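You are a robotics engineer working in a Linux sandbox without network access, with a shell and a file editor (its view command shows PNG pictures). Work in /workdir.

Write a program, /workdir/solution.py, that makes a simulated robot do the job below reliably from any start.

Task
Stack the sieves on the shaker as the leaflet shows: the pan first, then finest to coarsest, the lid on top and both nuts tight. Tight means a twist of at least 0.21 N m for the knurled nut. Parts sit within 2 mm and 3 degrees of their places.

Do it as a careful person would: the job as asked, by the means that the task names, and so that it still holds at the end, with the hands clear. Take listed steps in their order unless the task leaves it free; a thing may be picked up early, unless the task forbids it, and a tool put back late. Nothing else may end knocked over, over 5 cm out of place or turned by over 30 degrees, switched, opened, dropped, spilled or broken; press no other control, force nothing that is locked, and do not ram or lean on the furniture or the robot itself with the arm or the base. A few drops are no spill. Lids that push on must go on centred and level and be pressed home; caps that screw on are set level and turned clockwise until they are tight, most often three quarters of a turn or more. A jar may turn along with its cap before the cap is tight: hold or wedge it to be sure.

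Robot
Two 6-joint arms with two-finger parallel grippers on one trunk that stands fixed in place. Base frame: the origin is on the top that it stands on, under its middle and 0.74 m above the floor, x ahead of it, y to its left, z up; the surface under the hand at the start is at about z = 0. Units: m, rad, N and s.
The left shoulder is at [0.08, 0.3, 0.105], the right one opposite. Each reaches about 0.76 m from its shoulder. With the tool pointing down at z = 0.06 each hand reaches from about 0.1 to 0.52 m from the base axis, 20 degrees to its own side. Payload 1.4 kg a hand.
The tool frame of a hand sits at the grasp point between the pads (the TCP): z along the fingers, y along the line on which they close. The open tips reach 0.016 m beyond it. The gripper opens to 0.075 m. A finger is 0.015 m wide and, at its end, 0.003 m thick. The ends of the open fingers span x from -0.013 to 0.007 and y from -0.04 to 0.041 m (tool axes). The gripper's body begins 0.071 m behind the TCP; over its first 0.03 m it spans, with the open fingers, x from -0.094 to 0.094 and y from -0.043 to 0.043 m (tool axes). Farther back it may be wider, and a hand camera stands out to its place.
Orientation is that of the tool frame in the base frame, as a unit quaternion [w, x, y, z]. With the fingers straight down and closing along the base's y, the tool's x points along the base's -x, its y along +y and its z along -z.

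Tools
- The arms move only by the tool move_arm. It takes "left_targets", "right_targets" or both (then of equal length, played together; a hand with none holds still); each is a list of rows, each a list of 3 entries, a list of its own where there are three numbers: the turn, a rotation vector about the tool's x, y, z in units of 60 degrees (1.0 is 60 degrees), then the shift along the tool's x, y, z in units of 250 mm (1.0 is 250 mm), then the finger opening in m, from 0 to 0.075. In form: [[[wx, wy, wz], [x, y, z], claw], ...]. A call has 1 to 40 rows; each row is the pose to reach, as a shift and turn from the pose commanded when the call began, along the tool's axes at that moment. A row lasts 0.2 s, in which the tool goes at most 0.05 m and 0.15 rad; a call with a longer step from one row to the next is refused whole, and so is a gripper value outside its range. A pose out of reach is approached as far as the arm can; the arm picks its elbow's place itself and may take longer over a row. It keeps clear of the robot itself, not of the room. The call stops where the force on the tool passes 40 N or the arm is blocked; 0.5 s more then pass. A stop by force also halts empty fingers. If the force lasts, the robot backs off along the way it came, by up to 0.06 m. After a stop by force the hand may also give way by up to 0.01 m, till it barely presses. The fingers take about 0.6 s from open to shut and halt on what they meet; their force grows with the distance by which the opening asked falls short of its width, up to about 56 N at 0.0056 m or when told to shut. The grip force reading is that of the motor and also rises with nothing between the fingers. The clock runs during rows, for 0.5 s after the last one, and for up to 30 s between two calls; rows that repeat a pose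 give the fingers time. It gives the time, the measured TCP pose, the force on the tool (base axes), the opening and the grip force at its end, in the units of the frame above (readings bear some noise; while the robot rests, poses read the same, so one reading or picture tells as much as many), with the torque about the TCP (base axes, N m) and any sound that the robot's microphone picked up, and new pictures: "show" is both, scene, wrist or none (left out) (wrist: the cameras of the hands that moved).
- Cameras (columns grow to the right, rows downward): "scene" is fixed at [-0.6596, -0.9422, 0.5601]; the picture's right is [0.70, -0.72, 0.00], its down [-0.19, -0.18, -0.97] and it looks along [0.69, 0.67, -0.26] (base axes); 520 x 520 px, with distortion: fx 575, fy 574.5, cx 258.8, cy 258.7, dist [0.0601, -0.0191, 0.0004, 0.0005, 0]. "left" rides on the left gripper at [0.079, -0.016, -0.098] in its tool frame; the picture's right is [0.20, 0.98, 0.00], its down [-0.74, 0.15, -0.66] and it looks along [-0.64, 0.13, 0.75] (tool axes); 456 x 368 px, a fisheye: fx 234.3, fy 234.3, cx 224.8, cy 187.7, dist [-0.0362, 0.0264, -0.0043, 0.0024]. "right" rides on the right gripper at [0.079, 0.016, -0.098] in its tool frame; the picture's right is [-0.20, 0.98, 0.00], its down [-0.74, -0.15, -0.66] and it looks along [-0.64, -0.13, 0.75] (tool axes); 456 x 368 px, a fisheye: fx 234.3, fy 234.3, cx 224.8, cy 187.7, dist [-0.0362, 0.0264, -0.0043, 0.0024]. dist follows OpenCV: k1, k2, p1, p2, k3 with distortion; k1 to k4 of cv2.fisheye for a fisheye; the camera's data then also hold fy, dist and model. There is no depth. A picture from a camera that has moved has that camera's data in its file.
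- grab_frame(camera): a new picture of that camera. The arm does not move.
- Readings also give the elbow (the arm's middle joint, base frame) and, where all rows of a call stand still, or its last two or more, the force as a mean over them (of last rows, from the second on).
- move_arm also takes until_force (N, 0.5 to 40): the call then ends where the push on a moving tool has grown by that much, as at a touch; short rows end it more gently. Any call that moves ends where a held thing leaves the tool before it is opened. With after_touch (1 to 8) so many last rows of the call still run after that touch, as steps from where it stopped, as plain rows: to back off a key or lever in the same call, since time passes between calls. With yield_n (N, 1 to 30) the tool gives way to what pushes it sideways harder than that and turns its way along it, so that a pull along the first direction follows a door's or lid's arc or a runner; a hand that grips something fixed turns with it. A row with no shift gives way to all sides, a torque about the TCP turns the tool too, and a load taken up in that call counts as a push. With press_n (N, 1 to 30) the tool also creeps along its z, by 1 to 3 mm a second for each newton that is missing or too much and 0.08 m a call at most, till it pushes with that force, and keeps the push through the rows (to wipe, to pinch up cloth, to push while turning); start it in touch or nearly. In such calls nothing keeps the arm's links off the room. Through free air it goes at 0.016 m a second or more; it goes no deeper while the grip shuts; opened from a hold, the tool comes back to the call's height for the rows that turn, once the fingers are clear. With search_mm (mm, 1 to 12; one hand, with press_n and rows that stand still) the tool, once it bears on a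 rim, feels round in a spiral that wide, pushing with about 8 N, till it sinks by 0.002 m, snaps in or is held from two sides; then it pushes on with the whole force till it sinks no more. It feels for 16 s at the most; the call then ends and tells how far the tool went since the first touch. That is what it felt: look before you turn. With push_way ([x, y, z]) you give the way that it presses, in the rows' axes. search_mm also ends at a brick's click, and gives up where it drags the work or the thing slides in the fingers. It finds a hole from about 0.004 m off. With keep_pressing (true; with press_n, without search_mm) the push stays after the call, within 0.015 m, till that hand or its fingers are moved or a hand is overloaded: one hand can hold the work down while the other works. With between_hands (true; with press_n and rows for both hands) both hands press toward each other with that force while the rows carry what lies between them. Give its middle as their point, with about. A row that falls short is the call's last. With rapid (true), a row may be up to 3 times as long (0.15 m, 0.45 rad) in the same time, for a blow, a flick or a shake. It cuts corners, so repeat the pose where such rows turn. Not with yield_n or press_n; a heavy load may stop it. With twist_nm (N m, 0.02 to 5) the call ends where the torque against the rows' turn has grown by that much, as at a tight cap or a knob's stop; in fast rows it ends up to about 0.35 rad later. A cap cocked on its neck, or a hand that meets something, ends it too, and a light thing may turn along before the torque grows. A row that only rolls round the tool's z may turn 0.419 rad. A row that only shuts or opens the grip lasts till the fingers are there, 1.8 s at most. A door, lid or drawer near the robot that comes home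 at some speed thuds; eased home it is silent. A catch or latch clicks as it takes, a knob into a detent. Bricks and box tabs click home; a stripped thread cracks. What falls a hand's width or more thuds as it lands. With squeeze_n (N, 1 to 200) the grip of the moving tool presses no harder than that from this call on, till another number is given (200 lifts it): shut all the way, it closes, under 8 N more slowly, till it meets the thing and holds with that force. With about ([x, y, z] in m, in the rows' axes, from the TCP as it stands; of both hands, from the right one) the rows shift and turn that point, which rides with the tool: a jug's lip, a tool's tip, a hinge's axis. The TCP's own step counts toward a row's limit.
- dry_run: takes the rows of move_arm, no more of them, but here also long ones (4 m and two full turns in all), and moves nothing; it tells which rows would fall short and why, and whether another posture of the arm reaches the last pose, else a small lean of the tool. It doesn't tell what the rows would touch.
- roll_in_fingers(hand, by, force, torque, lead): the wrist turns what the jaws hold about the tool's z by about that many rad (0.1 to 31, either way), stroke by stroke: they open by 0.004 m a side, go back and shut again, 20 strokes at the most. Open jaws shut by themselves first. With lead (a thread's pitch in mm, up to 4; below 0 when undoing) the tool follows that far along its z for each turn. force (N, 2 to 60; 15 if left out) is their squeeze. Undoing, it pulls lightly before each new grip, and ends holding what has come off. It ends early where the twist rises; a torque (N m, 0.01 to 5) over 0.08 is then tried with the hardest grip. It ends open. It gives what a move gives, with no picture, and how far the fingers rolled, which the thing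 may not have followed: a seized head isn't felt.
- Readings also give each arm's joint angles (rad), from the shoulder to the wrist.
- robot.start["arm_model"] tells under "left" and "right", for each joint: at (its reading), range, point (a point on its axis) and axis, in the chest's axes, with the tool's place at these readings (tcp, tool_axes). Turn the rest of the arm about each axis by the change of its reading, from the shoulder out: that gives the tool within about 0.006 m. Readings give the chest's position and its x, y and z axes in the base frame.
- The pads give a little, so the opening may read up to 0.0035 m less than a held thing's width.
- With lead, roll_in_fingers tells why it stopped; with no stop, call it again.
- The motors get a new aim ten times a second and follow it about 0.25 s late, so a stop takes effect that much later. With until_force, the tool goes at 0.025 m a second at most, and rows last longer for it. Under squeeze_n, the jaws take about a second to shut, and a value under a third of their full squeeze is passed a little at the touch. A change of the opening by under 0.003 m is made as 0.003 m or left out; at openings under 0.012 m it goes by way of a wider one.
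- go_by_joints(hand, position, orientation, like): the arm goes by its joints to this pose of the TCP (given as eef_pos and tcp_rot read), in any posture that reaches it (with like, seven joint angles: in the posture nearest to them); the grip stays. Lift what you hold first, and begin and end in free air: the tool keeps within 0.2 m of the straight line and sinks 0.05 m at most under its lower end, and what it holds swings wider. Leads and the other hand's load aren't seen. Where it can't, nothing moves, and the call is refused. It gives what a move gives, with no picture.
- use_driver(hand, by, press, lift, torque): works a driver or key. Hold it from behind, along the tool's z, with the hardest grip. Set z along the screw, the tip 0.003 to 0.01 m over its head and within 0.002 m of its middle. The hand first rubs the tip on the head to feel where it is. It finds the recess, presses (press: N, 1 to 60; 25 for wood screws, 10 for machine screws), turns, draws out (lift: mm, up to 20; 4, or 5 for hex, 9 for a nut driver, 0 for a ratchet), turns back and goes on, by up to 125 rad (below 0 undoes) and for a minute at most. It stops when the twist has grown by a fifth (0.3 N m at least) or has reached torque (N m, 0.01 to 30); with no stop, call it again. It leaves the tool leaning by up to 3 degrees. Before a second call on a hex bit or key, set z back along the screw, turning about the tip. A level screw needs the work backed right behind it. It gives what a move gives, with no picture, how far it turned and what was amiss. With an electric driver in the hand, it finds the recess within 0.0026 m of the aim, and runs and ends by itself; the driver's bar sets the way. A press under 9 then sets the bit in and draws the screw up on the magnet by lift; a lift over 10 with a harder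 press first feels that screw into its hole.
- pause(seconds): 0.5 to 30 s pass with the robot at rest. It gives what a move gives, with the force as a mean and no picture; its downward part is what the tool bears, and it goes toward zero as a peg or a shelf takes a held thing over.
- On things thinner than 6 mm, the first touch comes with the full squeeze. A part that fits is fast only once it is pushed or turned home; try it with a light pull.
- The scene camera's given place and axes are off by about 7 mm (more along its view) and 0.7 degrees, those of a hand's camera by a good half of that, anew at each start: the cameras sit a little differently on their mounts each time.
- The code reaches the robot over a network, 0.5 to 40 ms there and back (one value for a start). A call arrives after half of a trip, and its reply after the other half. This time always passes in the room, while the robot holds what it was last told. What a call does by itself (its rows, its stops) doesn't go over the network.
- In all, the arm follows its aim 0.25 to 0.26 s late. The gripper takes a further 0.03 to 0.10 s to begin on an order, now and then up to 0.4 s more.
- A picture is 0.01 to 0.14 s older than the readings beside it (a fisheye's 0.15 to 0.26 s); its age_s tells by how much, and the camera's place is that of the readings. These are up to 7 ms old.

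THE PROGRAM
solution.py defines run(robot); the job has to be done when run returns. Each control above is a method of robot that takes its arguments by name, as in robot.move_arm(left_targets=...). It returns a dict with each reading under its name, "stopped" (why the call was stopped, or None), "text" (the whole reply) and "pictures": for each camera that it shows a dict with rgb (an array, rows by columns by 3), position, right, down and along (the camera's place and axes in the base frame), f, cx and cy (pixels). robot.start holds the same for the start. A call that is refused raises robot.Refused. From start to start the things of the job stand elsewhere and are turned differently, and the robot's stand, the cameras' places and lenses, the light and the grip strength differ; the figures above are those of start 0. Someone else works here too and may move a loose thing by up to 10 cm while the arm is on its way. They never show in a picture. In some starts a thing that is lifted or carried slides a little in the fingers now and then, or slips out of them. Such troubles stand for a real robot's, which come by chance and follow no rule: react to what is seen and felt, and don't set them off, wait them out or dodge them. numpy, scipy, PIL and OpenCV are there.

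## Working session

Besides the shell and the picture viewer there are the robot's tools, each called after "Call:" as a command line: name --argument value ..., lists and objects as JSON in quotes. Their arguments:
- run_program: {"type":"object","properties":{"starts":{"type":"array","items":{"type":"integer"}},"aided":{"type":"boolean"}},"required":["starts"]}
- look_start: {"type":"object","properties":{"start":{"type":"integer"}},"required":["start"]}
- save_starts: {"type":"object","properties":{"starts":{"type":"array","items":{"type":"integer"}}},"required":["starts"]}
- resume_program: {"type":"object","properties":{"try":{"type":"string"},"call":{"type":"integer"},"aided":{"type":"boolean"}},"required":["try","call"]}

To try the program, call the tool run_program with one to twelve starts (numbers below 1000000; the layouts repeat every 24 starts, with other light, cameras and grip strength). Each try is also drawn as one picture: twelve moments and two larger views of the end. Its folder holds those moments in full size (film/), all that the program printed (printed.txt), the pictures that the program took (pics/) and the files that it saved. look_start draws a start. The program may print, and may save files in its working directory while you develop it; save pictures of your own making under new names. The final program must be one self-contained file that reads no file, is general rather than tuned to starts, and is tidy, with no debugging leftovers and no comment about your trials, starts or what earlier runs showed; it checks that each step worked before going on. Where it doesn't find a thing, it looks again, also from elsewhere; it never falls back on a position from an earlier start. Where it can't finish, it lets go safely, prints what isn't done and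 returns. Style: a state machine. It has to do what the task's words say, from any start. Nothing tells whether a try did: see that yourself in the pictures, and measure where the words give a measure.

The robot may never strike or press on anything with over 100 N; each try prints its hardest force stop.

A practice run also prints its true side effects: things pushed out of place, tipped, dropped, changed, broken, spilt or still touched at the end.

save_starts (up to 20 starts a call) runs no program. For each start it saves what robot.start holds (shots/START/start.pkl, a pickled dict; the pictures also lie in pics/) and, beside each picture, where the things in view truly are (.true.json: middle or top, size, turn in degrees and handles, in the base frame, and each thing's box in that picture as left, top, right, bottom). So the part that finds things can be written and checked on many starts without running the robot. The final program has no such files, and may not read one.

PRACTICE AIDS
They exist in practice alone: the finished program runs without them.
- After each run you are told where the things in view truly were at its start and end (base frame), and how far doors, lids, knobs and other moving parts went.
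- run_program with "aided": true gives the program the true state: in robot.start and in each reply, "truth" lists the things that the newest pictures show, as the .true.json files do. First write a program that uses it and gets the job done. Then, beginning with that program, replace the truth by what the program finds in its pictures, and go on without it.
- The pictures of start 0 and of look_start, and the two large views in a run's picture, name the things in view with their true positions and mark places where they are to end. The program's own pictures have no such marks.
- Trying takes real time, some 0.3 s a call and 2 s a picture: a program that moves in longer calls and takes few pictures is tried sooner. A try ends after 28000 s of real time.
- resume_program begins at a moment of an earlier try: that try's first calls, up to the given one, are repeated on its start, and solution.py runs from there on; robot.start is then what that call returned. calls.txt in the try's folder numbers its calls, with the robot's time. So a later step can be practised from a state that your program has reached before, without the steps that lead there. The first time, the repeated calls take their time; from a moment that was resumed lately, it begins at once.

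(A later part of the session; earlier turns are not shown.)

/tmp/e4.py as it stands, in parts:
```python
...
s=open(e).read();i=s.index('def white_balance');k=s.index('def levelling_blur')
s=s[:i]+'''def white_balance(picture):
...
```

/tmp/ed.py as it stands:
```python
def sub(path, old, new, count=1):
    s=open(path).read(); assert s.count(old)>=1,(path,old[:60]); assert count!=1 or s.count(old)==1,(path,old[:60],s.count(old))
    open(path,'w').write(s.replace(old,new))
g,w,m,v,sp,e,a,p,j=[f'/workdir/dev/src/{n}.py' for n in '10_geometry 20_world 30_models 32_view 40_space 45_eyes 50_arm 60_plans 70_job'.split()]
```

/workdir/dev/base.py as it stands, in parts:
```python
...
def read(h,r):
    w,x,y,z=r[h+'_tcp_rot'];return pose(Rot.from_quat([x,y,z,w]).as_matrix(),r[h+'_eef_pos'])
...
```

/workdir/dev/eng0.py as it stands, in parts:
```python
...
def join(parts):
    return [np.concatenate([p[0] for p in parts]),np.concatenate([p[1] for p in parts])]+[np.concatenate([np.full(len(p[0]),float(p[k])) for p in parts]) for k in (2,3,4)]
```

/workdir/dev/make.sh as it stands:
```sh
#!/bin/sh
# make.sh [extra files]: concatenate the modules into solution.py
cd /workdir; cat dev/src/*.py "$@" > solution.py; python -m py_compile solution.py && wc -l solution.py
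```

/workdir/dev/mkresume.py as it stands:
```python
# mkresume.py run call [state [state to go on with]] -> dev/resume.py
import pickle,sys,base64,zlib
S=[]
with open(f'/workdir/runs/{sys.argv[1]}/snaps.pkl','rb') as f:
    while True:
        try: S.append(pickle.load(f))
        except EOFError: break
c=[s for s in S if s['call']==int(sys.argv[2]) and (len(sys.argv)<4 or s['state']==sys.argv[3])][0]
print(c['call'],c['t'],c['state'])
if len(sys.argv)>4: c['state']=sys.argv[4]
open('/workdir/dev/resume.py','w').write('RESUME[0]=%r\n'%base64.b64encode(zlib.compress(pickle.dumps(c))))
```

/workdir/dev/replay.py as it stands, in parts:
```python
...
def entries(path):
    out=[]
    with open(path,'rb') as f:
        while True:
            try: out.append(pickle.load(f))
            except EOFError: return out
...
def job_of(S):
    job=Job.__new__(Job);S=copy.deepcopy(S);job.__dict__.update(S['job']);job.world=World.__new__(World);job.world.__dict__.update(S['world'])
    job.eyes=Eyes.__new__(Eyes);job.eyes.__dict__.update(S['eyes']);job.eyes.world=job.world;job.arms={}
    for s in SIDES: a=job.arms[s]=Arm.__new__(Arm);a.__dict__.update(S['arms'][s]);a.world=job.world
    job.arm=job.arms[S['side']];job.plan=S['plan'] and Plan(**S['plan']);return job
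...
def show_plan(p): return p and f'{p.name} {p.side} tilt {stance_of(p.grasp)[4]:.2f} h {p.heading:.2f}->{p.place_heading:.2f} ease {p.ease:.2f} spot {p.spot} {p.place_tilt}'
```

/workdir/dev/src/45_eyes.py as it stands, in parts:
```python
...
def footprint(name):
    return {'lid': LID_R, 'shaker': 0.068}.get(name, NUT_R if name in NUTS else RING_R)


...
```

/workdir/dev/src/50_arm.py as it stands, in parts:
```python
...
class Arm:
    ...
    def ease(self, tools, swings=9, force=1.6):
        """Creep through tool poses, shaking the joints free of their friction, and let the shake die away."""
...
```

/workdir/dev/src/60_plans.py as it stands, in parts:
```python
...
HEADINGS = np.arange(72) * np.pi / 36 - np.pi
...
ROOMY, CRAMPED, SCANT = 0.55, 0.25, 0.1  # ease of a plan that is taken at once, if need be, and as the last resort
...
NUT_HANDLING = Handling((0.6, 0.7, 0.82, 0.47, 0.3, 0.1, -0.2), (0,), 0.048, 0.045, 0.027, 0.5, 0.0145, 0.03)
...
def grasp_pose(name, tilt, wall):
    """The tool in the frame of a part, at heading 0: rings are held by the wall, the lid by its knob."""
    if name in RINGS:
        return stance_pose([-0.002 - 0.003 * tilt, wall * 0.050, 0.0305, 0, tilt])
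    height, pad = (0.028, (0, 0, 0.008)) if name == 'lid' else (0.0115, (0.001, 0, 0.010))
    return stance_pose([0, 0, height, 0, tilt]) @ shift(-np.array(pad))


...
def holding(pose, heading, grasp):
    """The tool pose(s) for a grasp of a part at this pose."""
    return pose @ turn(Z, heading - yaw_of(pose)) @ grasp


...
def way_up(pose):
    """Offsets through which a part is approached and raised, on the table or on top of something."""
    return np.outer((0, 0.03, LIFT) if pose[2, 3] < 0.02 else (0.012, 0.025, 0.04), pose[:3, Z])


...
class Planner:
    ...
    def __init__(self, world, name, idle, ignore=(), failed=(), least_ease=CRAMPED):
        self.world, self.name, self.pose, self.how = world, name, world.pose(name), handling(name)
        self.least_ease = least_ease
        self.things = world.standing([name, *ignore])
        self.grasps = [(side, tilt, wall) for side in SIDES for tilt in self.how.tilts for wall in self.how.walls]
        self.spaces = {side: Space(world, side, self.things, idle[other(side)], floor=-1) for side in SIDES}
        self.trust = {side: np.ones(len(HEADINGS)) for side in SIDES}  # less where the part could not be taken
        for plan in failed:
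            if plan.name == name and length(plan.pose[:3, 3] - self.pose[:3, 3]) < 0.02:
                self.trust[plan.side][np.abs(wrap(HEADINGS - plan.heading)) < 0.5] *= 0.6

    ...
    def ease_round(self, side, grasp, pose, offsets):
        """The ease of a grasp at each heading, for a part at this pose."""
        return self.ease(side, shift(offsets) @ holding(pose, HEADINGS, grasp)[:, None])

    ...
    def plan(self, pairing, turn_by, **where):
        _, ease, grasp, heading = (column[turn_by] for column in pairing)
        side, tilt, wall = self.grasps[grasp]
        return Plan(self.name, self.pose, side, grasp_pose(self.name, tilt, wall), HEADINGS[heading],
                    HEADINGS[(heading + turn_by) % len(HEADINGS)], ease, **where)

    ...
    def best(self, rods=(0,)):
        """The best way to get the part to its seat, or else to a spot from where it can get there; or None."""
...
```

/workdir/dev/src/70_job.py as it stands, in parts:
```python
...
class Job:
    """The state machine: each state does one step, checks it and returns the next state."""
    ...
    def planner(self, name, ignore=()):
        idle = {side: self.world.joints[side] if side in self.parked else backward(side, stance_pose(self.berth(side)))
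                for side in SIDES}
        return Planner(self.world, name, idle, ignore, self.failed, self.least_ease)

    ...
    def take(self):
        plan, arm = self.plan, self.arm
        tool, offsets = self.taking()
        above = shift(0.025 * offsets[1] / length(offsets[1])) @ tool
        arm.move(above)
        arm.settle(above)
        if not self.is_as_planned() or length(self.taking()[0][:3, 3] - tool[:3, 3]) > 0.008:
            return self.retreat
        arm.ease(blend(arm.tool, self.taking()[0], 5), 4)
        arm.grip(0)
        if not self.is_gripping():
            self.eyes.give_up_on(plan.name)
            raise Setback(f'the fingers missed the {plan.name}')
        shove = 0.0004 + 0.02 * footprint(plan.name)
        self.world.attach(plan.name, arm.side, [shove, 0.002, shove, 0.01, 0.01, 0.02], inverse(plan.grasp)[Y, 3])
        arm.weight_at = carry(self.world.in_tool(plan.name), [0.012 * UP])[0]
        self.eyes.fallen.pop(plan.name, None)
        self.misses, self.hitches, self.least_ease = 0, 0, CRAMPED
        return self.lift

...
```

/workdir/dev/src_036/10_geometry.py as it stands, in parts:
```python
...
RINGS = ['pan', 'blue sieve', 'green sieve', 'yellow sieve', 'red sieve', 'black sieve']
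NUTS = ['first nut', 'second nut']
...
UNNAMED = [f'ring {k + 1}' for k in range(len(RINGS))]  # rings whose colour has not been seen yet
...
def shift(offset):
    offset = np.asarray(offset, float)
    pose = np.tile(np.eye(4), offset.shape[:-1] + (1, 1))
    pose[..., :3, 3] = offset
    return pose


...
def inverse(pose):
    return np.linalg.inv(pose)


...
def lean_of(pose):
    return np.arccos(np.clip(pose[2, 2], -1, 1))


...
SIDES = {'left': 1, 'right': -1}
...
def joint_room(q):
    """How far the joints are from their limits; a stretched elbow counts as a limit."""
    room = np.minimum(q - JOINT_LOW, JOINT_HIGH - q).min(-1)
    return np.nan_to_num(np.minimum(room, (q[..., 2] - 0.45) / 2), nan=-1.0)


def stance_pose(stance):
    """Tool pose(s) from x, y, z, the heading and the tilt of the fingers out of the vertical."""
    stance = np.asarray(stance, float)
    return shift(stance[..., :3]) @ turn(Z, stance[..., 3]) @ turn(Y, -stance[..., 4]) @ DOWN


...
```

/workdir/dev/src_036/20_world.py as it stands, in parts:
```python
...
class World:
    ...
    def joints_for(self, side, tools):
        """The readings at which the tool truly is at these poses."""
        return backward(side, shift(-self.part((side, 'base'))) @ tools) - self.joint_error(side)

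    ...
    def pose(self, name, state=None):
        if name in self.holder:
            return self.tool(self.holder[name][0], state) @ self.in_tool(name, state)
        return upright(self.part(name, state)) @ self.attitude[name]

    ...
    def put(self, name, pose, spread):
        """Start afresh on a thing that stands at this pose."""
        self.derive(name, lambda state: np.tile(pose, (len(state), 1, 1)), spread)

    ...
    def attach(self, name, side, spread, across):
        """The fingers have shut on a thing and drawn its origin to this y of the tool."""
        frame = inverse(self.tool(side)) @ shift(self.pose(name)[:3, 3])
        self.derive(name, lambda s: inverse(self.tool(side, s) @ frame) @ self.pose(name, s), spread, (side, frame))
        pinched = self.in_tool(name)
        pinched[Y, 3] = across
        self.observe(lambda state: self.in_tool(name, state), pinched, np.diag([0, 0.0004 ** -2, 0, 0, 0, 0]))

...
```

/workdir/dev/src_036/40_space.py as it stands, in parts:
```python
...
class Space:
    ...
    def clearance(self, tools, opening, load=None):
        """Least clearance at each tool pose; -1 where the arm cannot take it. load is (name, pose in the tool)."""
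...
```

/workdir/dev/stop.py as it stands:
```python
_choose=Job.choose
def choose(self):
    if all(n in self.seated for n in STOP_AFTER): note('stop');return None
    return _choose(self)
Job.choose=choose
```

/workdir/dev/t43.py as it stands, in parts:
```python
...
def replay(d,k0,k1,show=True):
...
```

```bash
cd /workdir; cut -c1-220 runs/037_start54/notes.txt; python dev/mkresume.py 036_start1029 334 choose; echo "STOP_AFTER=NUTS" >> dev/resume.py; ./dev/make.sh dev/logger.py dev/resume.py dev/stop.py; sed -n 186,275p runs/036_start1029/notes.txt | cut -c1-200
```

```text
 397.7 resumed 397.8 397.7 [array([0., 0., 0., 0., 0., 0.]), array([ 0.   ,  0.   ,  0.   , -0.002,  0.   ,  0.   ])]
 397.7 > find #170
 400.7 look0 r gre:0.68/1 bla:0.89/2 lid:0.72/3 blu:0.85/4 sha:0.90/1 fir:0.84/1  
 413.2 look1 r gre:0.66/1 bla:0.88/1 lid:0.74/3 sha:0.87/4 blu:0.78/3 fir:0.84/0 yel:0.81/1   | true [ 0.363 -0.191  0.147] yaw 135.0 tilt 19
 413.2 > choose #174
 413.2 > approach #174 yellow sieve right tilt 0.78 h 0.96->0.96 ease 0.72 0 None
 426.8 look2 r yel:0.77/3 red:0.79/0 gre:0.85/1 bla:0.90/1 sha:0.81/4 blu:0.81/2 sec:0.88/0   | true [ 0.363 -0.191  0.147] yaw 135.0 tilt 19
 426.8 > take #176
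 434.1 look3 r yel:0.76/1 red:0.81/0 gre:0.83/1 bla:0.88/1 sha:0.84/4 blu:0.83/3 sec:0.87/0   | true [ 0.363 -0.191  0.147] yaw 135.0 tilt 19
 440.0 > lift #181
 441.7 look4 r yel:0.76/2 gre:0.88/1 red:0.79/1 bla:0.89/4 blu:0.85/3 sha:0.83/16 sec:0.86/0   | true [ 0.361 -0.193  0.17 ] yaw 132.0 tilt 18
 441.7 > carry #183
 441.7 > bring_over #183
 446.0 > line_up #185
 446.0 look5 r yel:0.72/0 gre:0.88/2 bla:0.87/2 red:0.78/0 blu:0.86/2 sec:0.88/0 pan:0.68/2 sha:0.79/14   | off 1.1,-0.8 aside 1.3 up 29.5 lean 0.7 | true [ 0.368 -0.191  0.171] yaw 133.0 tilt 1
 457.3 look6 r yel:0.70/0 gre:0.89/3 bla:0.87/1 red:0.77/1 blu:0.89/1 pan:0.75/3 sec:0.84/0 sha:0.86/14   | off -0.5,-1.8 aside 1.9 up 13.1 lean 1.1 | true [ 0.367 -0.192  0.155] yaw 133.0 tilt 1
 462.2 look7 r yel:0.70/0 gre:0.88/5 bla:0.85/1 red:0.77/0 blu:0.88/0 pan:0.76/1 sha:0.79/8 sec:0.85/0   | off -1.2,-0.2 aside 1.2 up 13.4 lean 1.1 | true [ 0.366 -0.19   0.155] yaw 133.0 tilt 1
 462.2 > lower #192
 469.8 look8 r yel:0.73/0 bla:0.87/1 red:0.77/0 blu:0.88/1 pan:0.79/0 sha:0.85/6 sec:0.84/0 gre:0.85/2   | off 0.1,-1.1 aside 1.1 up 0.5 lean 0.4 | true [ 0.368 -0.191  0.142] yaw 133.0 tilt 0
 469.8 > centre #196
 475.4 look9 r yel:0.73/0 bla:0.86/0 red:0.77/0 gre:0.89/1 blu:0.87/1 pan:0.80/0 sha:0.83/7 sec:0.82/0   | off -0.2,-0.2 aside 0.3 up 0.3 lean 0.1 | true [ 0.367 -0.19   0.142] yaw 133.0 tilt 0
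 475.4 > let_go #199
 481.6 > inspect #202
 481.6 look10 r yel:0.81/0 bla:0.86/0 red:0.77/0 gre:0.87/1 blu:0.87/0 sha:0.78/8 sec:0.89/0 pan:0.71/0   | off 0.0,0.0 aside 0.0 up 0.4 lean 0.1 | true [ 0.368 -0.19   0.142] yaw 133.0 tilt 0
 481.6 > choose #203
 481.6 stop
334 789.2 choose
2350 solution.py
 610.3 > retreat #267
 612.2 look87 l lid:0.76/2 red:0.79/3 yel:0.83/0 bla:0.94/2  
 612.2 > choose #269
 612.2 > find #269
 617.6 look88 l gre:0.87/2 blu:0.92/0 yel:0.90/0 sha:0.90/3 red:0.79/0 bla:0.95/0 lid:0.82/0 fir:0.88/0 sec:0.87/0   | true [ 0.461 -0.012  0.008] yaw -63.0 tilt 0
 617.6 > choose #271
 617.6 > approach #271 second nut right tilt 0.70 h 1.57->0.44 ease 0.74 -1 None
 632.0 look89 l    | true [ 0.227 -0.2    0.008] yaw -108.0 tilt 0
 637.9 look90 r sec:0.89/1 sha:0.73/1 blu:0.82/1 gre:0.84/0   | true [ 0.227 -0.2    0.008] yaw -108.0 tilt 0
 637.9 > take #275
 645.0 look91 r sec:0.73/2 sha:0.68/1 blu:0.66/0   | true [ 0.227 -0.2    0.008] yaw -108.0 tilt 0
 653.0 > lift #280
 655.3 look92 r sec:0.62/0 sha:0.75/1 gre:0.69/0 blu:0.85/0 yel:0.53/0   | true [ 0.226 -0.199  0.077] yaw -108.0 tilt 0
 655.3 > carry #282
 657.7 STOPPED stopped in row 6 (right hand): the held thing left the tool; the commanded pose is now the measured one [ 0.288  -0.1803  0.1939  1.0226  0.6776]
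 657.7 SOUND heard: thud
 657.7 EXC Setback('stopped in row 6 (right hand): the held thing left the tool; the commanded pose is now the measured one')
 657.7 > recover #283
 659.5 > retreat #285
 659.5 look93 r lid:0.68/1 gre:0.88/2 blu:0.88/1 yel:0.94/1 sha:0.82/1 red:0.94/1 bla:0.93/3  
 659.5 > choose #286
 659.5 > find #286
 669.9 look94 r   
 675.0 look95 l lid:0.72/1 yel:0.80/1 gre:0.84/0 red:0.83/0 blu:0.84/0 sha:0.90/2 bla:0.85/1  
 681.4 look96 l lid:0.73/1 gre:0.85/0 blu:0.81/0 red:0.83/0 yel:0.85/0 sha:0.91/1 bla:0.86/1  
 689.3 look97 l lid:0.77/0 yel:0.72/1 gre:0.79/0 red:0.83/1 blu:0.84/0 bla:0.95/1 sha:0.86/1 fir:0.89/0  
 696.9 look98 l   
 701.3 look99 r lid:0.78/2 red:0.91/1 yel:0.89/0 gre:0.84/1 blu:0.91/0 bla:0.96/2 fir:0.92/0 sha:0.91/1  
 706.9 look100 r fir:0.92/3 blu:0.85/0 sha:0.91/1 gre:0.85/0  
 711.9 look101 r fir:0.92/1 sha:0.88/0 blu:0.75/0  
 717.1 look102 r gre:0.90/1 blu:0.88/0 yel:0.93/1 fir:0.90/1 lid:0.74/0 red:0.93/1 sha:0.91/0 bla:0.95/0  
 723.8 look103 r fir:0.91/1 sha:0.82/0  
 729.6 look104 r   
 734.7 look105 l fir:0.79/2  
 739.7 look106 l sha:0.83/5 blu:0.89/0 gre:0.84/0 yel:0.81/0 lid:0.74/0 red:0.78/1 bla:0.95/0  
 744.6 look107 l   
 748.0 look108 l   
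 750.7 look109 l   
 756.2 look110 r blu:0.93/1 gre:0.87/1 fir:0.92/0 sha:0.87/1 yel:0.91/0 red:0.90/1 lid:0.61/0 bla:0.94/0  
 762.8 look111 r   
 765.5 look112 r   
 767.6 look113 r   
 773.8 look114 l   
 777.4 look115 l lid:0.74/1 fir:0.83/1 blu:0.92/0 bla:0.95/1 red:0.87/1 yel:0.92/0 sha:0.89/1 gre:0.86/0  
 783.1 look116 l gre:0.87/1 blu:0.89/0 fir:0.89/0 yel:0.91/0 sha:0.89/1 red:0.88/0 lid:0.76/0 bla:0.93/0  
 789.2 look117 l blu:0.82/2 gre:0.74/0 sec:0.74/0  
 789.2 > choose #334
 789.2 > approach #334 first nut right tilt 0.70 h -0.26->0.44 ease 0.74 -1 None
 800.5 look118 l    | true [ 0.259 -0.187  0.008] yaw -121.0 tilt 0
 803.8 look119 r gre:0.94/0 yel:0.95/1 fir:0.92/0 blu:0.93/0 red:0.93/0 bla:0.77/1 sha:0.93/1 lid:0.63/2   | true [ 0.259 -0.187  0.008] yaw -121.0 tilt 0
 803.8 > take #338
 810.7 look120 r fir:0.81/0 gre:0.89/1 blu:0.89/0 yel:0.90/0 red:0.88/0 sha:0.74/1   | true [ 0.259 -0.187  0.008] yaw -121.0 tilt 0
 819.1 > lift #343
 821.5 look121 r fir:0.71/0 gre:0.92/1 yel:0.95/0 blu:0.92/0 red:0.93/0 sha:0.92/0 bla:0.77/0 lid:0.62/1   | true [ 0.257 -0.191  0.076] yaw -121.0 tilt 1
 821.5 > carry #345
 825.1 look122 r fir:0.81/0 lid:0.76/1 red:0.86/3 yel:0.87/0 bla:0.89/0 gre:0.72/2 sha:0.78/1 blu:0.62/0   | true [ 0.336 -0.159  0.28 ] yaw -81.0 tilt 1
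 831.8 > bring_over #349
 833.7 > line_up #350
 833.7 look123 r fir:0.81/0 lid:0.78/1 red:0.84/1 yel:0.75/0 bla:0.88/0 sha:0.75/1   | off -0.8,-1.2 aside 1.5 up 36.3 lean 0.4 | true [ 0.367 -0.161  0.278] yaw -81.0 tilt 0
 840.5 look124 r fir:0.81/0 lid:0.77/1 red:0.87/1 yel:0.85/0 bla:0.90/0 gre:0.64/1 sha:0.78/1   | off -1.4,-0.3 aside 1.4 up 20.9 lean 1.3 | true [ 0.366 -0.16   0.263] yaw -81.0 tilt 1
 845.6 look125 r fir:0.81/0 lid:0.78/0 red:0.87/1 yel:0.85/0 bla:0.90/0 gre:0.67/0 sha:0.80/1   | off -2.8,-0.4 aside 2.9 up 21.3 lean 1.0 | true [ 0.365 -0.16   0.264] yaw -81.0 tilt 1
 845.6 > lower #356
 854.3 look126 r fir:0.72/0 lid:0.78/0 red:0.88/0 yel:0.87/0 gre:0.74/1 bla:0.88/1 sha:0.79/1 blu:0.68/0   | off 0.5,0.0 aside 0.5 up -0.3 lean 0.8 | true [ 0.368 -0.16   0.242] yaw -81.0 tilt 0
 854.3 > let_go #360
 860.3 > inspect #363
 860.3 look127 r lid:0.76/1 fir:0.86/0 red:0.86/0 bla:0.88/0 yel:0.73/0   | off 0.3,-0.1 aside 0.3 up -0.3 lean 0.2 | true [ 0.368 -0.16   0.242] yaw -81.0 tilt 0
 860.3 > choose #364
 860.3 > find #364
 869.0 look128 r   
 874.0 look129 l lid:0.73/1 yel:0.82/1 gre:0.84/0 blu:0.82/0 red:0.82/1 sha:0.90/2 fir:0.70/0 bla:0.88/0  
 878.8 look130 l lid:0.73/5 gre:0.84/1 blu:0.82/0 red:0.83/0 yel:0.84/0 sha:0.90/1 fir:0.76/0 bla:0.86/0  
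 884.5 look131 l yel:0.81/0 gre:0.79/0 lid:0.79/0 blu:0.85/0 red:0.82/1 bla:0.95/0 sha:0.86/1 fir:0.78/0  
 888.2 look132 l   
 892.2 look133 l blu:0.89/2 sha:0.89/0 gre:0.84/0 yel:0.80/0 lid:0.74/0 red:0.80/1 bla:0.95/0  
 897.2 look134 l   
 900.5 look135 l   
 903.2 look136 l   
 909.2 look137 r blu:0.92/1 gre:0.88/0 fir:0.81/1 yel:0.92/0 sha:0.87/1 red:0.91/0 lid:0.61/0 bla:0.94/0  
 914.0 look138 r   
 916.9 look139 r   
 918.9 look140 r   
 924.6 look141 l   
 927.7 look142 l lid:0.73/1 fir:0.62/0 blu:0.93/0 bla:0.96/0 yel:0.93/0 red:0.85/1 sha:0.88/1 gre:0.84/0  
 931.4 look143 l blu:0.87/1 gre:0.91/0 yel:0.92/0 lid:0.77/0 sha:0.90/0 red:0.87/0 bla:0.94/0  
 935.7 look144 l blu:0.84/2 gre:0.70/0 sec:0.74/0  
 935.7 > choose #398
 935.7 > find #398
 942.7 look145 l lid:0.72/1 yel:0.82/0 gre:0.84/0 blu:0.84/0 red:0.80/1 sha:0.89/1 fir:0.67/0 bla:0.89/0  
 946.5 look146 l lid:0.73/2 yel:0.85/1 gre:0.84/0 blu:0.83/0 red:0.82/0 sha:0.90/1 fir:0.72/0 bla:0.85/0  
 950.7 look147 l yel:0.80/0 gre:0.79/0 blu:0.85/0 lid:0.82/0 red:0.85/1 bla:0.96/0 sha:0.87/1 fir:0.76/0  
```

```bash
cd /workdir; export OMP_NUM_THREADS=1 OPENBLAS_NUM_THREADS=1; cat > /tmp/t.py <<'EOF'
exec(open('/workdir/dev/replay.py').read())
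for call in (364,398,430):
    S=[s for s in entries('/workdir/runs/036_start1029/snaps.pkl') if s['call']==call and s['state']=='choose'][0]
    job=job_of(S);job.failed=[]
    print(call,job.eyes.lost-set(UNNAMED),job.world.pose('second nut')[:3,3],lean_of(job.world.pose('second nut')),job.world.pose('shaker')[:3,3])
    for least in (CRAMPED,SCANT):
        job.least_ease=least;t=time.time();print(least,show_plan(job.planner('second nut').best([1])),time.time()-t)
EOF
python /tmp/t.py
```

```text
364 set() [ 0.4646 -0.0046 -0.    ] 0.008087231066155845 [ 0.3738 -0.0844  0.0002]
0.25 None 3.202282667160034
0.1 None 3.1377816200256348
398 set() [ 0.4641 -0.0041 -0.    ] 0.011581525056008362 [ 0.3737 -0.0844  0.0002]
0.25 None 3.7760839462280273
0.1 None 3.429497718811035
430 set() [ 0.4648 -0.0043 -0.    ] 0.010450320998396389 [ 0.3737 -0.0843  0.0001]
0.25 None 3.3386149406433105
0.1 None 3.2930734157562256
```

```bash
cd /workdir; export OMP_NUM_THREADS=1 OPENBLAS_NUM_THREADS=1; cat > /tmp/t.py <<'EOF'
exec(open('/workdir/dev/replay.py').read())
S=[s for s in entries('/workdir/runs/036_start1029/snaps.pkl') if s['call']==364 and s['state']=='choose'][0]
job=job_of(S);job.failed=[];job.least_ease=SCANT
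P=job.planner('second nut');pose=P.pose
for side in SIDES:
  for tilt in (1.0,.9)+P.how.tilts:
    tools=shift(way_up(pose))@holding(pose,HEADINGS,grasp_pose('second nut',tilt,0))[:,None]
    q=job.world.joints_for(side,tools);room=joint_room(q).min(1)
    cl=P.spaces[side].clearance(tools.reshape(-1,4,4),P.how.opening).reshape(72,-1).min(1)
    e=P.ease(side,tools);k=e.argmax();k2=cl.argmax()
    print(side,tilt,f'best ease {e[k]:.2f} h {HEADINGS[k]:.2f} room {room[k]:.3f} q2 {q[k,:,2].min():.2f} cl {cl[k]*1000:.1f} | best cl {cl[k2]*1000:.1f} h {HEADINGS[k2]:.2f} room {room[k2]:.3f} q {q[k2,0]}')
EOF
python /tmp/t.py; cat dev/t65.py
```

```text
left 1.0 best ease -0.09 h -2.01 room 0.027 q2 0.62 cl -1000.0 | best cl -7.0 h -1.92 room 0.231 q [-0.4254  0.8769  1.1393  0.9858 -0.9855 -1.4117]
left 0.9 best ease -0.06 h -2.01 room 0.035 q2 0.60 cl -1000.0 | best cl -7.6 h -1.92 room 0.206 q [-0.4546  0.864   1.1162  1.0017 -0.8836 -1.3783]
left 0.6 best ease -0.32 h -0.96 room 0.462 q2 1.37 cl -8.0 | best cl -8.0 h -0.96 room 0.462 q [-0.6338  0.5604  1.574   0.3817 -0.1832 -0.2336]
left 0.7 best ease -0.25 h -2.01 room -0.012 q2 0.47 cl -1000.0 | best cl -8.5 h -1.92 room 0.135 q [-0.5189  0.8629  1.0433  1.0573 -0.6792 -1.32  ]
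left 0.82 best ease -0.09 h -2.01 room 0.027 q2 0.56 cl -1000.0 | best cl -8.0 h -1.92 room 0.181 q [-0.4795  0.8596  1.0912  1.0205 -0.8018 -1.354 ]
left 0.47 best ease -0.04 h -1.83 room 0.064 q2 0.58 cl -10.0 | best cl -5.6 h -0.79 room 0.350 q [-0.6652  0.6516  1.3831  0.5869 -0.0537 -0.0692]
left 0.3 best ease 0.03 h -0.26 room 0.085 q2 0.62 cl 1.8 | best cl 1.8 h -0.26 room 0.085 q [-0.6836  0.8484  1.0079  0.9536  0.1257  0.4419]
left 0.1 best ease -1.00 h -3.14 room -1.000 q2 nan cl -1000.0 | best cl -1000.0 h -3.14 room -1.000 q [-0.7111  0.9261  0.8642  1.3745 -0.0535 -2.3959]
left -0.2 best ease -0.09 h 1.22 room 0.028 q2 0.60 cl -1000.0 | best cl -7.5 h 1.31 room 0.108 q [-0.5218  0.8564  1.0529  1.1299 -0.1827  1.8721]
right 1.0 best ease -0.19 h -0.70 room 0.001 q2 0.68 cl -1000.0 | best cl -7.8 h 1.83 room 0.274 q [0.3502 0.8668 1.2012 0.9748 1.0058 1.368 ]
right 0.9 best ease -0.03 h 1.92 room 0.043 q2 0.70 cl -7.8 | best cl -7.8 h 1.92 room 0.043 q [0.3769 0.9501 0.9964 1.2054 0.914  1.4924]
right 0.6 best ease -0.11 h -0.61 room 0.023 q2 0.60 cl -1000.0 | best cl -8.9 h 1.57 room 0.271 q [0.4876 0.7642 1.2392 0.8893 0.5301 0.9765]
right 0.7 best ease -0.34 h 1.75 room 0.230 q2 0.91 cl -8.5 | best cl -8.5 h 1.75 room 0.230 q [0.4453 0.8174 1.1681 0.9906 0.6797 1.1964]
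right 0.82 best ease -0.13 h 1.92 room 0.018 q2 0.65 cl -1000.0 | best cl -8.0 h 1.83 room 0.211 q [0.4032 0.863  1.1259 1.0526 0.8211 1.3347]
right 0.47 best ease -0.09 h -0.26 room 0.188 q2 0.83 cl -2.2 | best cl -2.2 h -0.26 room 0.188 q [ 0.6585  0.8128  1.1216  0.9936 -0.3602 -0.8853]
right 0.3 best ease -0.04 h 0.61 room 0.063 q2 0.58 cl -31.7 | best cl -12.5 h 0.35 room 0.050 q [ 0.5998  0.8929  0.9627  1.072  -0.0648 -0.2592]
right 0.1 best ease -1.00 h -3.14 room -1.000 q2 nan cl -1000.0 | best cl -1000.0 h -3.14 room -1.000 q [0.6275 0.9815 0.795  1.5197 0.0766 2.4993]
right -0.2 best ease -0.16 h 2.79 room 0.011 q2 0.90 cl -1000.0 | best cl -8.6 h -1.48 room 0.073 q [ 0.4502  0.8426  1.1153  1.1835  0.2009 -1.9594]
"""best clearance for taking a nut at places round the shaker"""
exec(open('/workdir/dev/replay.py').read())
job=snap('036_start1029',271,'approach');W=job.world;S=W.pose('shaker');print(S[:3,3],W.pose('first nut')[:3,3])
W.forget('second nut')
def best(opening,tilts):
    P=job.planner('first nut');P.how=replace(P.how,opening=opening,tilts=tilts);P.grasps=[(s,t,0) for s in SIDES for t in tilts]
    r=P.rate(P.pose,way_up(P.pose));g,h=np.unravel_index(r.argmax(),r.shape);return r.max(),P.grasps[g],HEADINGS[h]
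T=NUT_HANDLING.tilts
for o,t in((.048,T),(.04,T),(.034,T),(.034,T+(1.0,1.15,-.4,-.6))): print(o,best(o,t))
for o,t in((.048,T),(.036,T),(.036,T+(1.0,))):
    print(o,t);ys=np.arange(.16,-.161,-.02);print('      '+' '.join(f'{100*y:4.0f}' for y in ys))
    for x in np.arange(.2,-.141,-.02):
        row=[]
        for y in ys:
            if abs(x)<.069+.012 and abs(y)<.096+.012: row.append('   #');continue
            W.put('first nut',shift(S[:3,3]*[1,1,0]+[x,y,0]),[.001]*6);row.append(f'{25*best(o,t)[0]:4.0f}')
        print(f'{100*x:4.0f}  '+' '.join(row),flush=True)
```

```bash
cd /workdir; export OMP_NUM_THREADS=1 OPENBLAS_NUM_THREADS=1; cat > dev/t67.py <<'EOF'
"""best ease for taking a nut at places round the shaker, with off-centre grasps"""
exec(open('/workdir/dev/replay.py').read())
S=[s for s in entries('/workdir/runs/036_start1029/snaps.pkl') if s['call']==364 and s['state']=='choose'][0]
job=job_of(S);job.failed=[];job.least_ease=SCANT
W=job.world;S=W.pose('shaker');N='second nut';P0=W.pose(N)
def best(opening,tilts,offs):
    P=job.planner(N);P.how=replace(P.how,opening=opening);pose=P.pose;out=(-9,)
    for s in SIDES:
        for t in tilts:
            for o in offs:
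                r=P.ease_round(s,grasp_pose(N,t,0)@shift([0,o,0]),pose,way_up(pose));out=max(out,(r.max(),s,t,o,HEADINGS[r.argmax()]))
    return out
T=NUT_HANDLING.tilts
V=[(.048,T,(0,)),(.048,T,(0,.007,-.007)),(.075,T,(.02,-.02)),(.036,T,(0,)),(.016,T,(0,))]
o,t,f=V[int(sys.argv[1])]
print(o,f,best(o,t,f));ys=np.arange(.14,-.141,-.02);print('      '+' '.join(f'{100*y:4.0f}' for y in ys))
for x in (.16,.14,.125,.11,.10,.09,.083,.06,.03,0,-.03,-.06,-.085,-.1,-.12):
    row=[]
    for y in ys:
        if abs(x)<.069+.012 and abs(y)<.096+.012: row.append('   #');continue
        W.put(N,shift(S[:3,3]*[1,1,0]+[x,y,0]),[.001]*6);row.append(f'{25*best(o,t,f)[0]:4.0f}')
    print(f'{100*x:4.1f}  '+' '.join(row),flush=True)
EOF
(python dev/t67.py 0; python dev/t67.py 2) > /tmp/m0.txt & (python dev/t67.py 1; python dev/t67.py 4) > /tmp/m1.txt; wait; cat /tmp/m0.txt /tmp/m1.txt
```

```text
0.048 (0,) (np.float64(0.033288966426426314), 'left', 0.3, 0, np.float64(-0.26179938779914913))
        14   12   10    8    6    4    2    0   -2   -4   -6   -8  -10  -12  -14
16.0    25   25   25   25   23   18   18   18   25   25   25   25   25   25   25
14.0    25   25   25   25   23   21   18   18   25   25   25   25   25   25   25
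12.5    25   25   22   18   17   16   16   17   17   17   18   21   24   25   25
11.0    25   19   13   10    9    9    8    8    7    9   11   14   18   21   25
10.0    25   17    7    4    1   -0   -0   -0   -0    0    3    6   10   16   25
 9.0    25   17    5    1   -0   -0   -2   -0   -1   -0   -0    2    6   17   25
 8.3    25   18    5   -0   -0   -1   -1   -0   -0   -0   -0   -0    5   16   25
 6.0    25   15    #    #    #    #    #    #    #    #    #    #    #   18   25
 3.0    25   11    #    #    #    #    #    #    #    #    #    #    #   13   25
 0.0    25   11    #    #    #    #    #    #    #    #    #    #    #   11   25
-3.0    25   12    #    #    #    #    #    #    #    #    #    #    #   11   25
-6.0    25   14    #    #    #    #    #    #    #    #    #    #    #   15   25
-8.5    25   25   17    7    5    3    3    3    4    4    4    6   16   25   25
-10.0    25   25   24   19   19   18   18   18   18   18   19   19   24   25   25
-12.0    25   25   25   25   25   25   25   25   25   25   25   25   25   25   25
0.075 (0.02, -0.02) (np.float64(0.19941889991552517), 'left', 0.3, 0.02, np.float64(-0.17453292519943275))
        14   12   10    8    6    4    2    0   -2   -4   -6   -8  -10  -12  -14
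16.0    25   25   25   25   23   18   18   19   20   25   25   25   25   25   25
14.0    25   25   25   25   25   23   18   20   25   25   25   25   25   25   25
12.5    25   25   23   20   19   18   18   19   19   21   23   25   25   25   25
11.0    25   22   20   16   13   10   11   11   13   15   17   20   21   25   25
10.0    25   22   12    7    6    5    5    4    4    6    8   11   13   17   25
 9.0    25   25   13    6    0   -0   -0   -0   -0   -0    1    5    9   18   25
 8.3    25   25   16    2   -0   -0   -0   -0   -0   -0   -0    1    8   18   25
 6.0    25   18    #    #    #    #    #    #    #    #    #    #    #   17   25
 3.0    25   15    #    #    #    #    #    #    #    #    #    #    #   18   25
 0.0    25   11    #    #    #    #    #    #    #    #    #    #    #   13   25
-3.0    25   14    #    #    #    #    #    #    #    #    #    #    #   15   25
-6.0    25   25    #    #    #    #    #    #    #    #    #    #    #   24   25
-8.5    25   25   22   17   10    6    5    3    4    4   11   18   23   25   25
-10.0    25   25   25   25   21   21   18   18   18   18   20   25   25   25   25
-12.0    25   25   25   25   25   25   25   25   25   25   25   25   25   25   25
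0.048 (0, 0.007, -0.007) (np.float64(0.11355975274629153), 'left', 0.3, 0.007, np.float64(-0.26179938779914913))
        14   12   10    8    6    4    2    0   -2   -4   -6   -8  -10  -12  -14
16.0    25   25   25   25   23   18   18   19   25   25   25   25   25   25   25
14.0    25   25   25   25   25   22   18   19   25   25   25   25   25   25   25
12.5    25   25   25   20   20   18   18   20   21   21   22   24   25   25   25
11.0    25   23   18   15   13   12   12   13   12   14   15   17   20   23   25
10.0    25   18    8    7    7    6    6    5    5    4    6    9   11   18   25
 9.0    25   19    8    4   -0   -0   -1   -0   -0   -0   -0    4    6   17   25
 8.3    25   20    8    1   -0   -0   -0   -0   -0   -0   -0   -0    7   18   25
 6.0    25   17    #    #    #    #    #    #    #    #    #    #    #   18   25
 3.0    25   11    #    #    #    #    #    #    #    #    #    #    #   15   25
 0.0    25   11    #    #    #    #    #    #    #    #    #    #    #   11   25
-3.0    25   12    #    #    #    #    #    #    #    #    #    #    #   11   25
-6.0    25   16    #    #    #    #    #    #    #    #    #    #    #   16   25
-8.5    25   25   18    8    6    5    3    3    4    4    4    8   18   25   25
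-10.0    25   25   25   20   21   20   18   18   18   18   19   21   24   25   25
-12.0    25   25   25   25   25   25   25   25   25   25   25   25   25   25   25
0.016 (0,) (np.float64(0.27552264019532496), 'left', 0.82, 0, np.float64(-1.7453292519943295))
        14   12   10    8    6    4    2    0   -2   -4   -6   -8  -10  -12  -14
16.0    25   25   25   25   23   18   18   18   25   25   25   25   25   25   25
14.0    25   25   25   25   25   22   18   18   25   25   25   25   25   25   25
12.5    25   25   25   25   25   23   18   18   25   25   25   25   25   25   25
11.0    25   25   24   20   18   18   18   14   18   18   19   20   22   25   25
10.0    25   23   17   15   14   14   11    8   12   11   11   11   14   22   25
 9.0    25   17    9    6    6    5    5    3    4    3    3    4    6   20   25
 8.3    25   18    4    0   -0   -1   -1   -0   -0   -0   -0    0    2   18   25
 6.0    25   14    #    #    #    #    #    #    #    #    #    #    #   18   25
 3.0    25   11    #    #    #    #    #    #    #    #    #    #    #   14   25
 0.0    25   12    #    #    #    #    #    #    #    #    #    #    #   12   25
-3.0    25   13    #    #    #    #    #    #    #    #    #    #    #   12   25
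-6.0    25   15    #    #    #    #    #    #    #    #    #    #    #   14   25
-8.5    25   18    7    8    7    6    5    4    5    7    7    7    8   19   25
-10.0    25   25   22   22   22   21   18   18   19   22   21   22   20   25   25
-12.0    25   25   25   25   25   25   25   25   25   25   25   25   25   25   25
```

```bash
cd /workdir; export OMP_NUM_THREADS=1 OPENBLAS_NUM_THREADS=1; cat > /tmp/e2.py <<'EOF'
exec(open('/tmp/ed.py').read())
sub(p,'''    return stance_pose([0, 0, height, 0, tilt]) @ shift(-np.array(pad))
''','''    return stance_pose([0, wall * 0.007, height, 0, tilt]) @ shift(-np.array(pad))
''')
sub(p,'''        self.grasps = [(side, tilt, wall) for side in SIDES for tilt in self.how.tilts for wall in self.how.walls]
''','''        walls = (0, 1, -1) if name in NUTS and least_ease < CRAMPED else self.how.walls  # off centre if need be
        self.grasps = [(side, tilt, wall) for side in SIDES for tilt in self.how.tilts for wall in walls]
''')
sub(j,'''        shove = 0.0004 + 0.02 * footprint(plan.name)
        self.world.attach(plan.name, arm.side, [shove, 0.002, shove, 0.01, 0.01, 0.02], inverse(plan.grasp)[Y, 3])
''','''        shove, before = 0.0004 + 0.02 * footprint(plan.name), inverse(plan.grasp)[Y, 3]
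        after = before if plan.name in RINGS else 0
        self.world.attach(plan.name, arm.side, [shove, 0.002 + abs(after - before), shove, 0.01, 0.01, 0.02], after)
''')
EOF
python /tmp/e2.py; python dev/mkresume.py 036_start1029 398 choose; echo "STOP_AFTER=NUTS" >> dev/resume.py; cat >> dev/resume.py <<'EOF'
_init=Job.run
def _run(self):
    self.least_ease=SCANT;return _init(self)
Job.run=_run
EOF
./dev/make.sh dev/logger.py dev/resume.py dev/stop.py; cat > /tmp/t.py <<'EOF'
exec(open('/workdir/dev/replay.py').read())
for call in (364,398,430):
    S=[s for s in entries('/workdir/runs/036_start1029/snaps.pkl') if s['call']==call and s['state']=='choose'][0]
    job=job_of(S);job.failed=[]
    for least in (SCANT,):
        job.least_ease=least;t=time.time();print(least,show_plan(job.planner('second nut').best([1])),time.time()-t)
EOF
python /tmp/t.py
```

```text
398 935.7 choose
2356 solution.py
0.1 second nut left tilt 0.30 h -0.26->-0.26 ease 0.11 spot [0.42 0.08] None 12.225578784942627
0.1 second nut left tilt 0.30 h -0.26->-0.26 ease 0.10 spot [0.42 0.08] None 13.258739948272705
0.1 second nut left tilt 0.30 h -0.26->-0.26 ease 0.10 spot [0.42 0.08] None 11.763263702392578
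```

Call:
resume_program --try "036_start1029" --call 398 --aided true

```text
start 1029: the program ran to its end; ended at 1685 s after 296 calls; force stops 0; side effects: none; picture: runs/038_start1029/film.png
truly, at the start (base frame, m): sieve pan middle [0.165, -0.464, 0.017], turned 70.0 degrees; blue sieve middle [0.157, -0.065, 0.017], turned -162.0 degrees; green sieve middle [0.298, -0.297, 0.017], turned 167.0 degrees; yellow sieve middle [0.39, 0.352, 0.017], turned -54.0 degrees; red sieve middle [0.295, 0.146, 0.017], turned 176.0 degrees; black sieve middle [0.451, 0.074, 0.017], turned 81.0 degrees; clamp lid middle [0.529, -0.267, 0.019], turned -157.0 degrees; knurled nut middle [0.512, -0.03, 0.008], turned -45.0 degrees; knurled nut middle [0.227, -0.2, 0.008], turned -108.0 degrees; leaflet middle [0.631, 0.255, 0.133], turned -88.0 degrees
truly, at the end (base frame, m): sieve pan middle [0.368, -0.09, 0.064], turned -141.0 degrees; blue sieve middle [0.369, -0.09, 0.09], turned -110.0 degrees; green sieve middle [0.368, -0.09, 0.116], turned -124.0 degrees; yellow sieve middle [0.368, -0.09, 0.142], turned 178.0 degrees; red sieve middle [0.368, -0.09, 0.168], turned 172.0 degrees; black sieve middle [0.369, -0.09, 0.194], turned 97.0 degrees; clamp lid middle [0.368, -0.09, 0.224], turned -90.0 degrees; knurled nut middle [0.461, -0.012, 0.008], turned -63.0 degrees; knurled nut middle [0.368, -0.16, 0.242], turned -81.0 degrees
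Not done: the second nut is not in its place; the first nut is not tight; the second nut is not tight.
```

```bash
cd /workdir; cut -c1-220 runs/038_start1029/notes.txt | head -90
```

```text
 935.7 resumed 935.7 935.7 [array([0., 0., 0., 0., 0., 0.]), array([0., 0., 0., 0., 0., 0.])]
 935.7 > choose #398
 935.7 > approach #398 second nut left tilt 0.30 h -0.26->-0.26 ease 0.10 0 [0.42 0.08]
 948.5 look0 l sec:0.64/2 gre:0.60/2 blu:0.67/0 pan:0.59/1   | true [ 0.461 -0.012  0.008] yaw -63.0 tilt 0
 948.5 > take #400
 957.4 look1 l gre:0.58/0 LOST {'second nut'}  | true [ 0.461 -0.012  0.008] yaw -63.0 tilt 0
 957.4 > retreat #403
 960.9 look2 l yel:0.51/2 gre:0.60/2 blu:0.68/0   | true [ 0.461 -0.012  0.008] yaw -63.0 tilt 0
 960.9 > choose #405
 960.9 > find #405
 966.8 look3 l lid:0.82/0 yel:0.76/0 gre:0.79/0 blu:0.84/0 red:0.83/1 bla:0.95/0 sha:0.86/1 fir:0.75/0   | true [ 0.461 -0.012  0.008] yaw -63.0 tilt 0
 972.4 look4 l    | true [ 0.461 -0.012  0.008] yaw -63.0 tilt 0
 977.3 look5 r lid:0.78/0 fir:0.89/0 red:0.86/1 bla:0.89/0 sha:0.81/1 yel:0.80/0   | true [ 0.461 -0.012  0.008] yaw -63.0 tilt 0
 984.1 look6 r    | true [ 0.461 -0.012  0.008] yaw -63.0 tilt 0
 989.1 look7 l    | true [ 0.461 -0.012  0.008] yaw -63.0 tilt 0
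 993.1 look8 l blu:0.88/2 sha:0.89/1 gre:0.84/0 yel:0.80/0 lid:0.73/0 red:0.77/0 bla:0.95/0   | true [ 0.461 -0.012  0.008] yaw -63.0 tilt 0
 997.5 look9 l    | true [ 0.461 -0.012  0.008] yaw -63.0 tilt 0
1000.9 look10 l    | true [ 0.461 -0.012  0.008] yaw -63.0 tilt 0
1003.9 look11 l    | true [ 0.461 -0.012  0.008] yaw -63.0 tilt 0
1009.8 look12 r blu:0.92/0 gre:0.88/0 fir:0.77/0 yel:0.92/0 sha:0.86/1 red:0.92/0 lid:0.59/0 bla:0.94/0   | true [ 0.461 -0.012  0.008] yaw -63.0 tilt 0
1014.9 look13 r    | true [ 0.461 -0.012  0.008] yaw -63.0 tilt 0
1017.7 look14 r    | true [ 0.461 -0.012  0.008] yaw -63.0 tilt 0
1019.8 look15 r    | true [ 0.461 -0.012  0.008] yaw -63.0 tilt 0
1025.6 look16 l    | true [ 0.461 -0.012  0.008] yaw -63.0 tilt 0
1028.8 look17 l lid:0.73/1 blu:0.93/0 bla:0.96/1 red:0.87/1 fir:0.66/0 yel:0.93/0 gre:0.84/0 sha:0.81/0   | true [ 0.461 -0.012  0.008] yaw -63.0 tilt 0
1032.8 look18 l blu:0.83/2 gre:0.89/0 yel:0.91/0 lid:0.79/0 sha:0.90/0 red:0.88/0 bla:0.95/0   | true [ 0.461 -0.012  0.008] yaw -63.0 tilt 0
1038.0 look19 l blu:0.83/3 gre:0.75/0 sec:0.74/0   | true [ 0.461 -0.012  0.008] yaw -63.0 tilt 0
1038.0 > choose #439
1038.0 > approach #439 second nut left tilt 0.30 h -0.26->-0.26 ease 0.12 0 [0.42 0.08]
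1052.5 look20 l sec:0.64/2 yel:0.53/1 blu:0.65/0 gre:0.59/2 pan:0.53/1   | true [ 0.461 -0.012  0.008] yaw -63.0 tilt 0
1052.5 > take #441
1061.1 look21 l gre:0.59/0 LOST {'second nut'}  | true [ 0.461 -0.012  0.008] yaw -63.0 tilt 0
1061.1 > retreat #444
1065.5 look22 l yel:0.55/3 blu:0.62/1   | true [ 0.461 -0.012  0.008] yaw -63.0 tilt 0
1065.5 > choose #446
1065.5 > find #446
1071.9 look23 l lid:0.79/0 yel:0.73/0 gre:0.79/0 blu:0.83/0 red:0.85/1 bla:0.94/0 sha:0.87/1 fir:0.73/0   | true [ 0.461 -0.012  0.008] yaw -63.0 tilt 0
1077.7 look24 l    | true [ 0.461 -0.012  0.008] yaw -63.0 tilt 0
1082.8 look25 r lid:0.78/0 fir:0.87/0 red:0.87/1 yel:0.81/0 bla:0.89/0 sha:0.83/1   | true [ 0.461 -0.012  0.008] yaw -63.0 tilt 0
1090.1 look26 r    | true [ 0.461 -0.012  0.008] yaw -63.0 tilt 0
1095.4 look27 l    | true [ 0.461 -0.012  0.008] yaw -63.0 tilt 0
1099.8 look28 l blu:0.89/1 sha:0.91/1 gre:0.84/0 yel:0.79/0 lid:0.71/0 red:0.78/0 bla:0.95/0   | true [ 0.461 -0.012  0.008] yaw -63.0 tilt 0
1104.3 look29 l    | true [ 0.461 -0.012  0.008] yaw -63.0 tilt 0
1107.8 look30 l    | true [ 0.461 -0.012  0.008] yaw -63.0 tilt 0
1110.5 look31 l    | true [ 0.461 -0.012  0.008] yaw -63.0 tilt 0
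1116.3 look32 r blu:0.92/1 gre:0.88/0 fir:0.77/0 yel:0.93/0 sha:0.86/0 red:0.92/0 lid:0.62/0 bla:0.91/0   | true [ 0.461 -0.012  0.008] yaw -63.0 tilt 0
1121.0 look33 r    | true [ 0.461 -0.012  0.008] yaw -63.0 tilt 0
1123.9 look34 r    | true [ 0.461 -0.012  0.008] yaw -63.0 tilt 0
1126.0 look35 r    | true [ 0.461 -0.012  0.008] yaw -63.0 tilt 0
1132.1 look36 l    | true [ 0.461 -0.012  0.008] yaw -63.0 tilt 0
1135.4 look37 l lid:0.75/1 blu:0.93/0 fir:0.64/0 bla:0.95/0 red:0.87/1 yel:0.91/0 gre:0.83/0 sha:0.85/0   | true [ 0.461 -0.012  0.008] yaw -63.0 tilt 0
1139.5 look38 l blu:0.81/2 gre:0.90/0 yel:0.91/0 sha:0.92/1 red:0.88/0 lid:0.82/1 bla:0.94/0   | true [ 0.461 -0.012  0.008] yaw -63.0 tilt 0
1144.4 look39 l blu:0.82/4 gre:0.72/0 sec:0.76/0   | true [ 0.461 -0.012  0.008] yaw -63.0 tilt 0
1144.4 > choose #480
1144.4 > approach #480 second nut left tilt 0.30 h -0.26->-0.26 ease 0.11 0 [0.42 0.08]
1160.4 look40 l sec:0.65/2 gre:0.64/1 blu:0.70/0 pan:0.57/0   | true [ 0.461 -0.012  0.008] yaw -63.0 tilt 0
1160.4 > take #482
1169.1 look41 l gre:0.59/2 LOST {'second nut'}  | true [ 0.461 -0.012  0.008] yaw -63.0 tilt 0
1169.1 > retreat #485
1173.2 look42 l blu:0.69/0   | true [ 0.461 -0.012  0.008] yaw -63.0 tilt 0
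1173.2 > choose #487
1173.2 > find #487
1178.1 look43 l lid:0.78/0 yel:0.75/0 gre:0.80/0 blu:0.85/0 red:0.83/1 bla:0.95/0 sha:0.88/1 fir:0.73/0   | true [ 0.461 -0.012  0.008] yaw -63.0 tilt 0
1183.3 look44 l    | true [ 0.461 -0.012  0.008] yaw -63.0 tilt 0
1188.4 look45 r lid:0.78/0 fir:0.86/0 red:0.87/1 bla:0.89/0 yel:0.80/0 sha:0.82/0   | true [ 0.461 -0.012  0.008] yaw -63.0 tilt 0
1195.0 look46 r    | true [ 0.461 -0.012  0.008] yaw -63.0 tilt 0
1200.0 look47 l    | true [ 0.461 -0.012  0.008] yaw -63.0 tilt 0
1204.0 look48 l blu:0.88/3 sha:0.92/0 gre:0.83/0 yel:0.80/0 lid:0.70/0 red:0.79/0 bla:0.95/0   | true [ 0.461 -0.012  0.008] yaw -63.0 tilt 0
1208.1 look49 l    | true [ 0.461 -0.012  0.008] yaw -63.0 tilt 0
1211.3 look50 l    | true [ 0.461 -0.012  0.008] yaw -63.0 tilt 0
1213.7 look51 l    | true [ 0.461 -0.012  0.008] yaw -63.0 tilt 0
1219.1 look52 r blu:0.92/1 gre:0.88/0 fir:0.75/0 yel:0.92/0 sha:0.86/1 red:0.90/0 lid:0.57/0 bla:0.95/0   | true [ 0.461 -0.012  0.008] yaw -63.0 tilt 0
1224.2 look53 r    | true [ 0.461 -0.012  0.008] yaw -63.0 tilt 0
1226.7 look54 r    | true [ 0.461 -0.012  0.008] yaw -63.0 tilt 0
1228.7 look55 r    | true [ 0.461 -0.012  0.008] yaw -63.0 tilt 0
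1234.4 look56 l    | true [ 0.461 -0.012  0.008] yaw -63.0 tilt 0
1237.7 look57 l lid:0.77/0 fir:0.65/0 blu:0.93/0 bla:0.95/0 red:0.89/1 yel:0.92/0 sha:0.84/0 gre:0.83/0   | true [ 0.461 -0.012  0.008] yaw -63.0 tilt 0
1241.3 look58 l blu:0.81/1 gre:0.90/0 yel:0.91/0 sha:0.92/0 red:0.87/0 lid:0.84/0 bla:0.93/0   | true [ 0.461 -0.012  0.008] yaw -63.0 tilt 0
1245.4 look59 l blu:0.85/3 gre:0.73/0 sec:0.76/0   | true [ 0.461 -0.012  0.008] yaw -63.0 tilt 0
1245.4 > choose #521
1245.4 > approach #521 second nut left tilt 0.30 h -0.26->-0.26 ease 0.11 0 [0.42 0.08]
1258.7 look60 l sec:0.65/1 yel:0.54/1 blu:0.71/0 gre:0.56/3 pan:0.58/0   | true [ 0.461 -0.012  0.008] yaw -63.0 tilt 0
1258.7 > take #523
1267.6 look61 l gre:0.60/1 LOST {'second nut'}  | true [ 0.461 -0.012  0.008] yaw -63.0 tilt 0
1267.6 > retreat #526
1271.1 look62 l gre:0.58/0 blu:0.71/0 sha:0.90/2   | true [ 0.461 -0.012  0.008] yaw -63.0 tilt 0
1271.1 > choose #528
1271.1 > find #528
1276.0 look63 l lid:0.77/0 yel:0.75/0 gre:0.79/0 blu:0.84/0 red:0.83/0 bla:0.95/0 sha:0.88/1 fir:0.76/0   | true [ 0.461 -0.012  0.008] yaw -63.0 tilt 0
1281.3 look64 l    | true [ 0.461 -0.012  0.008] yaw -63.0 tilt 0
```

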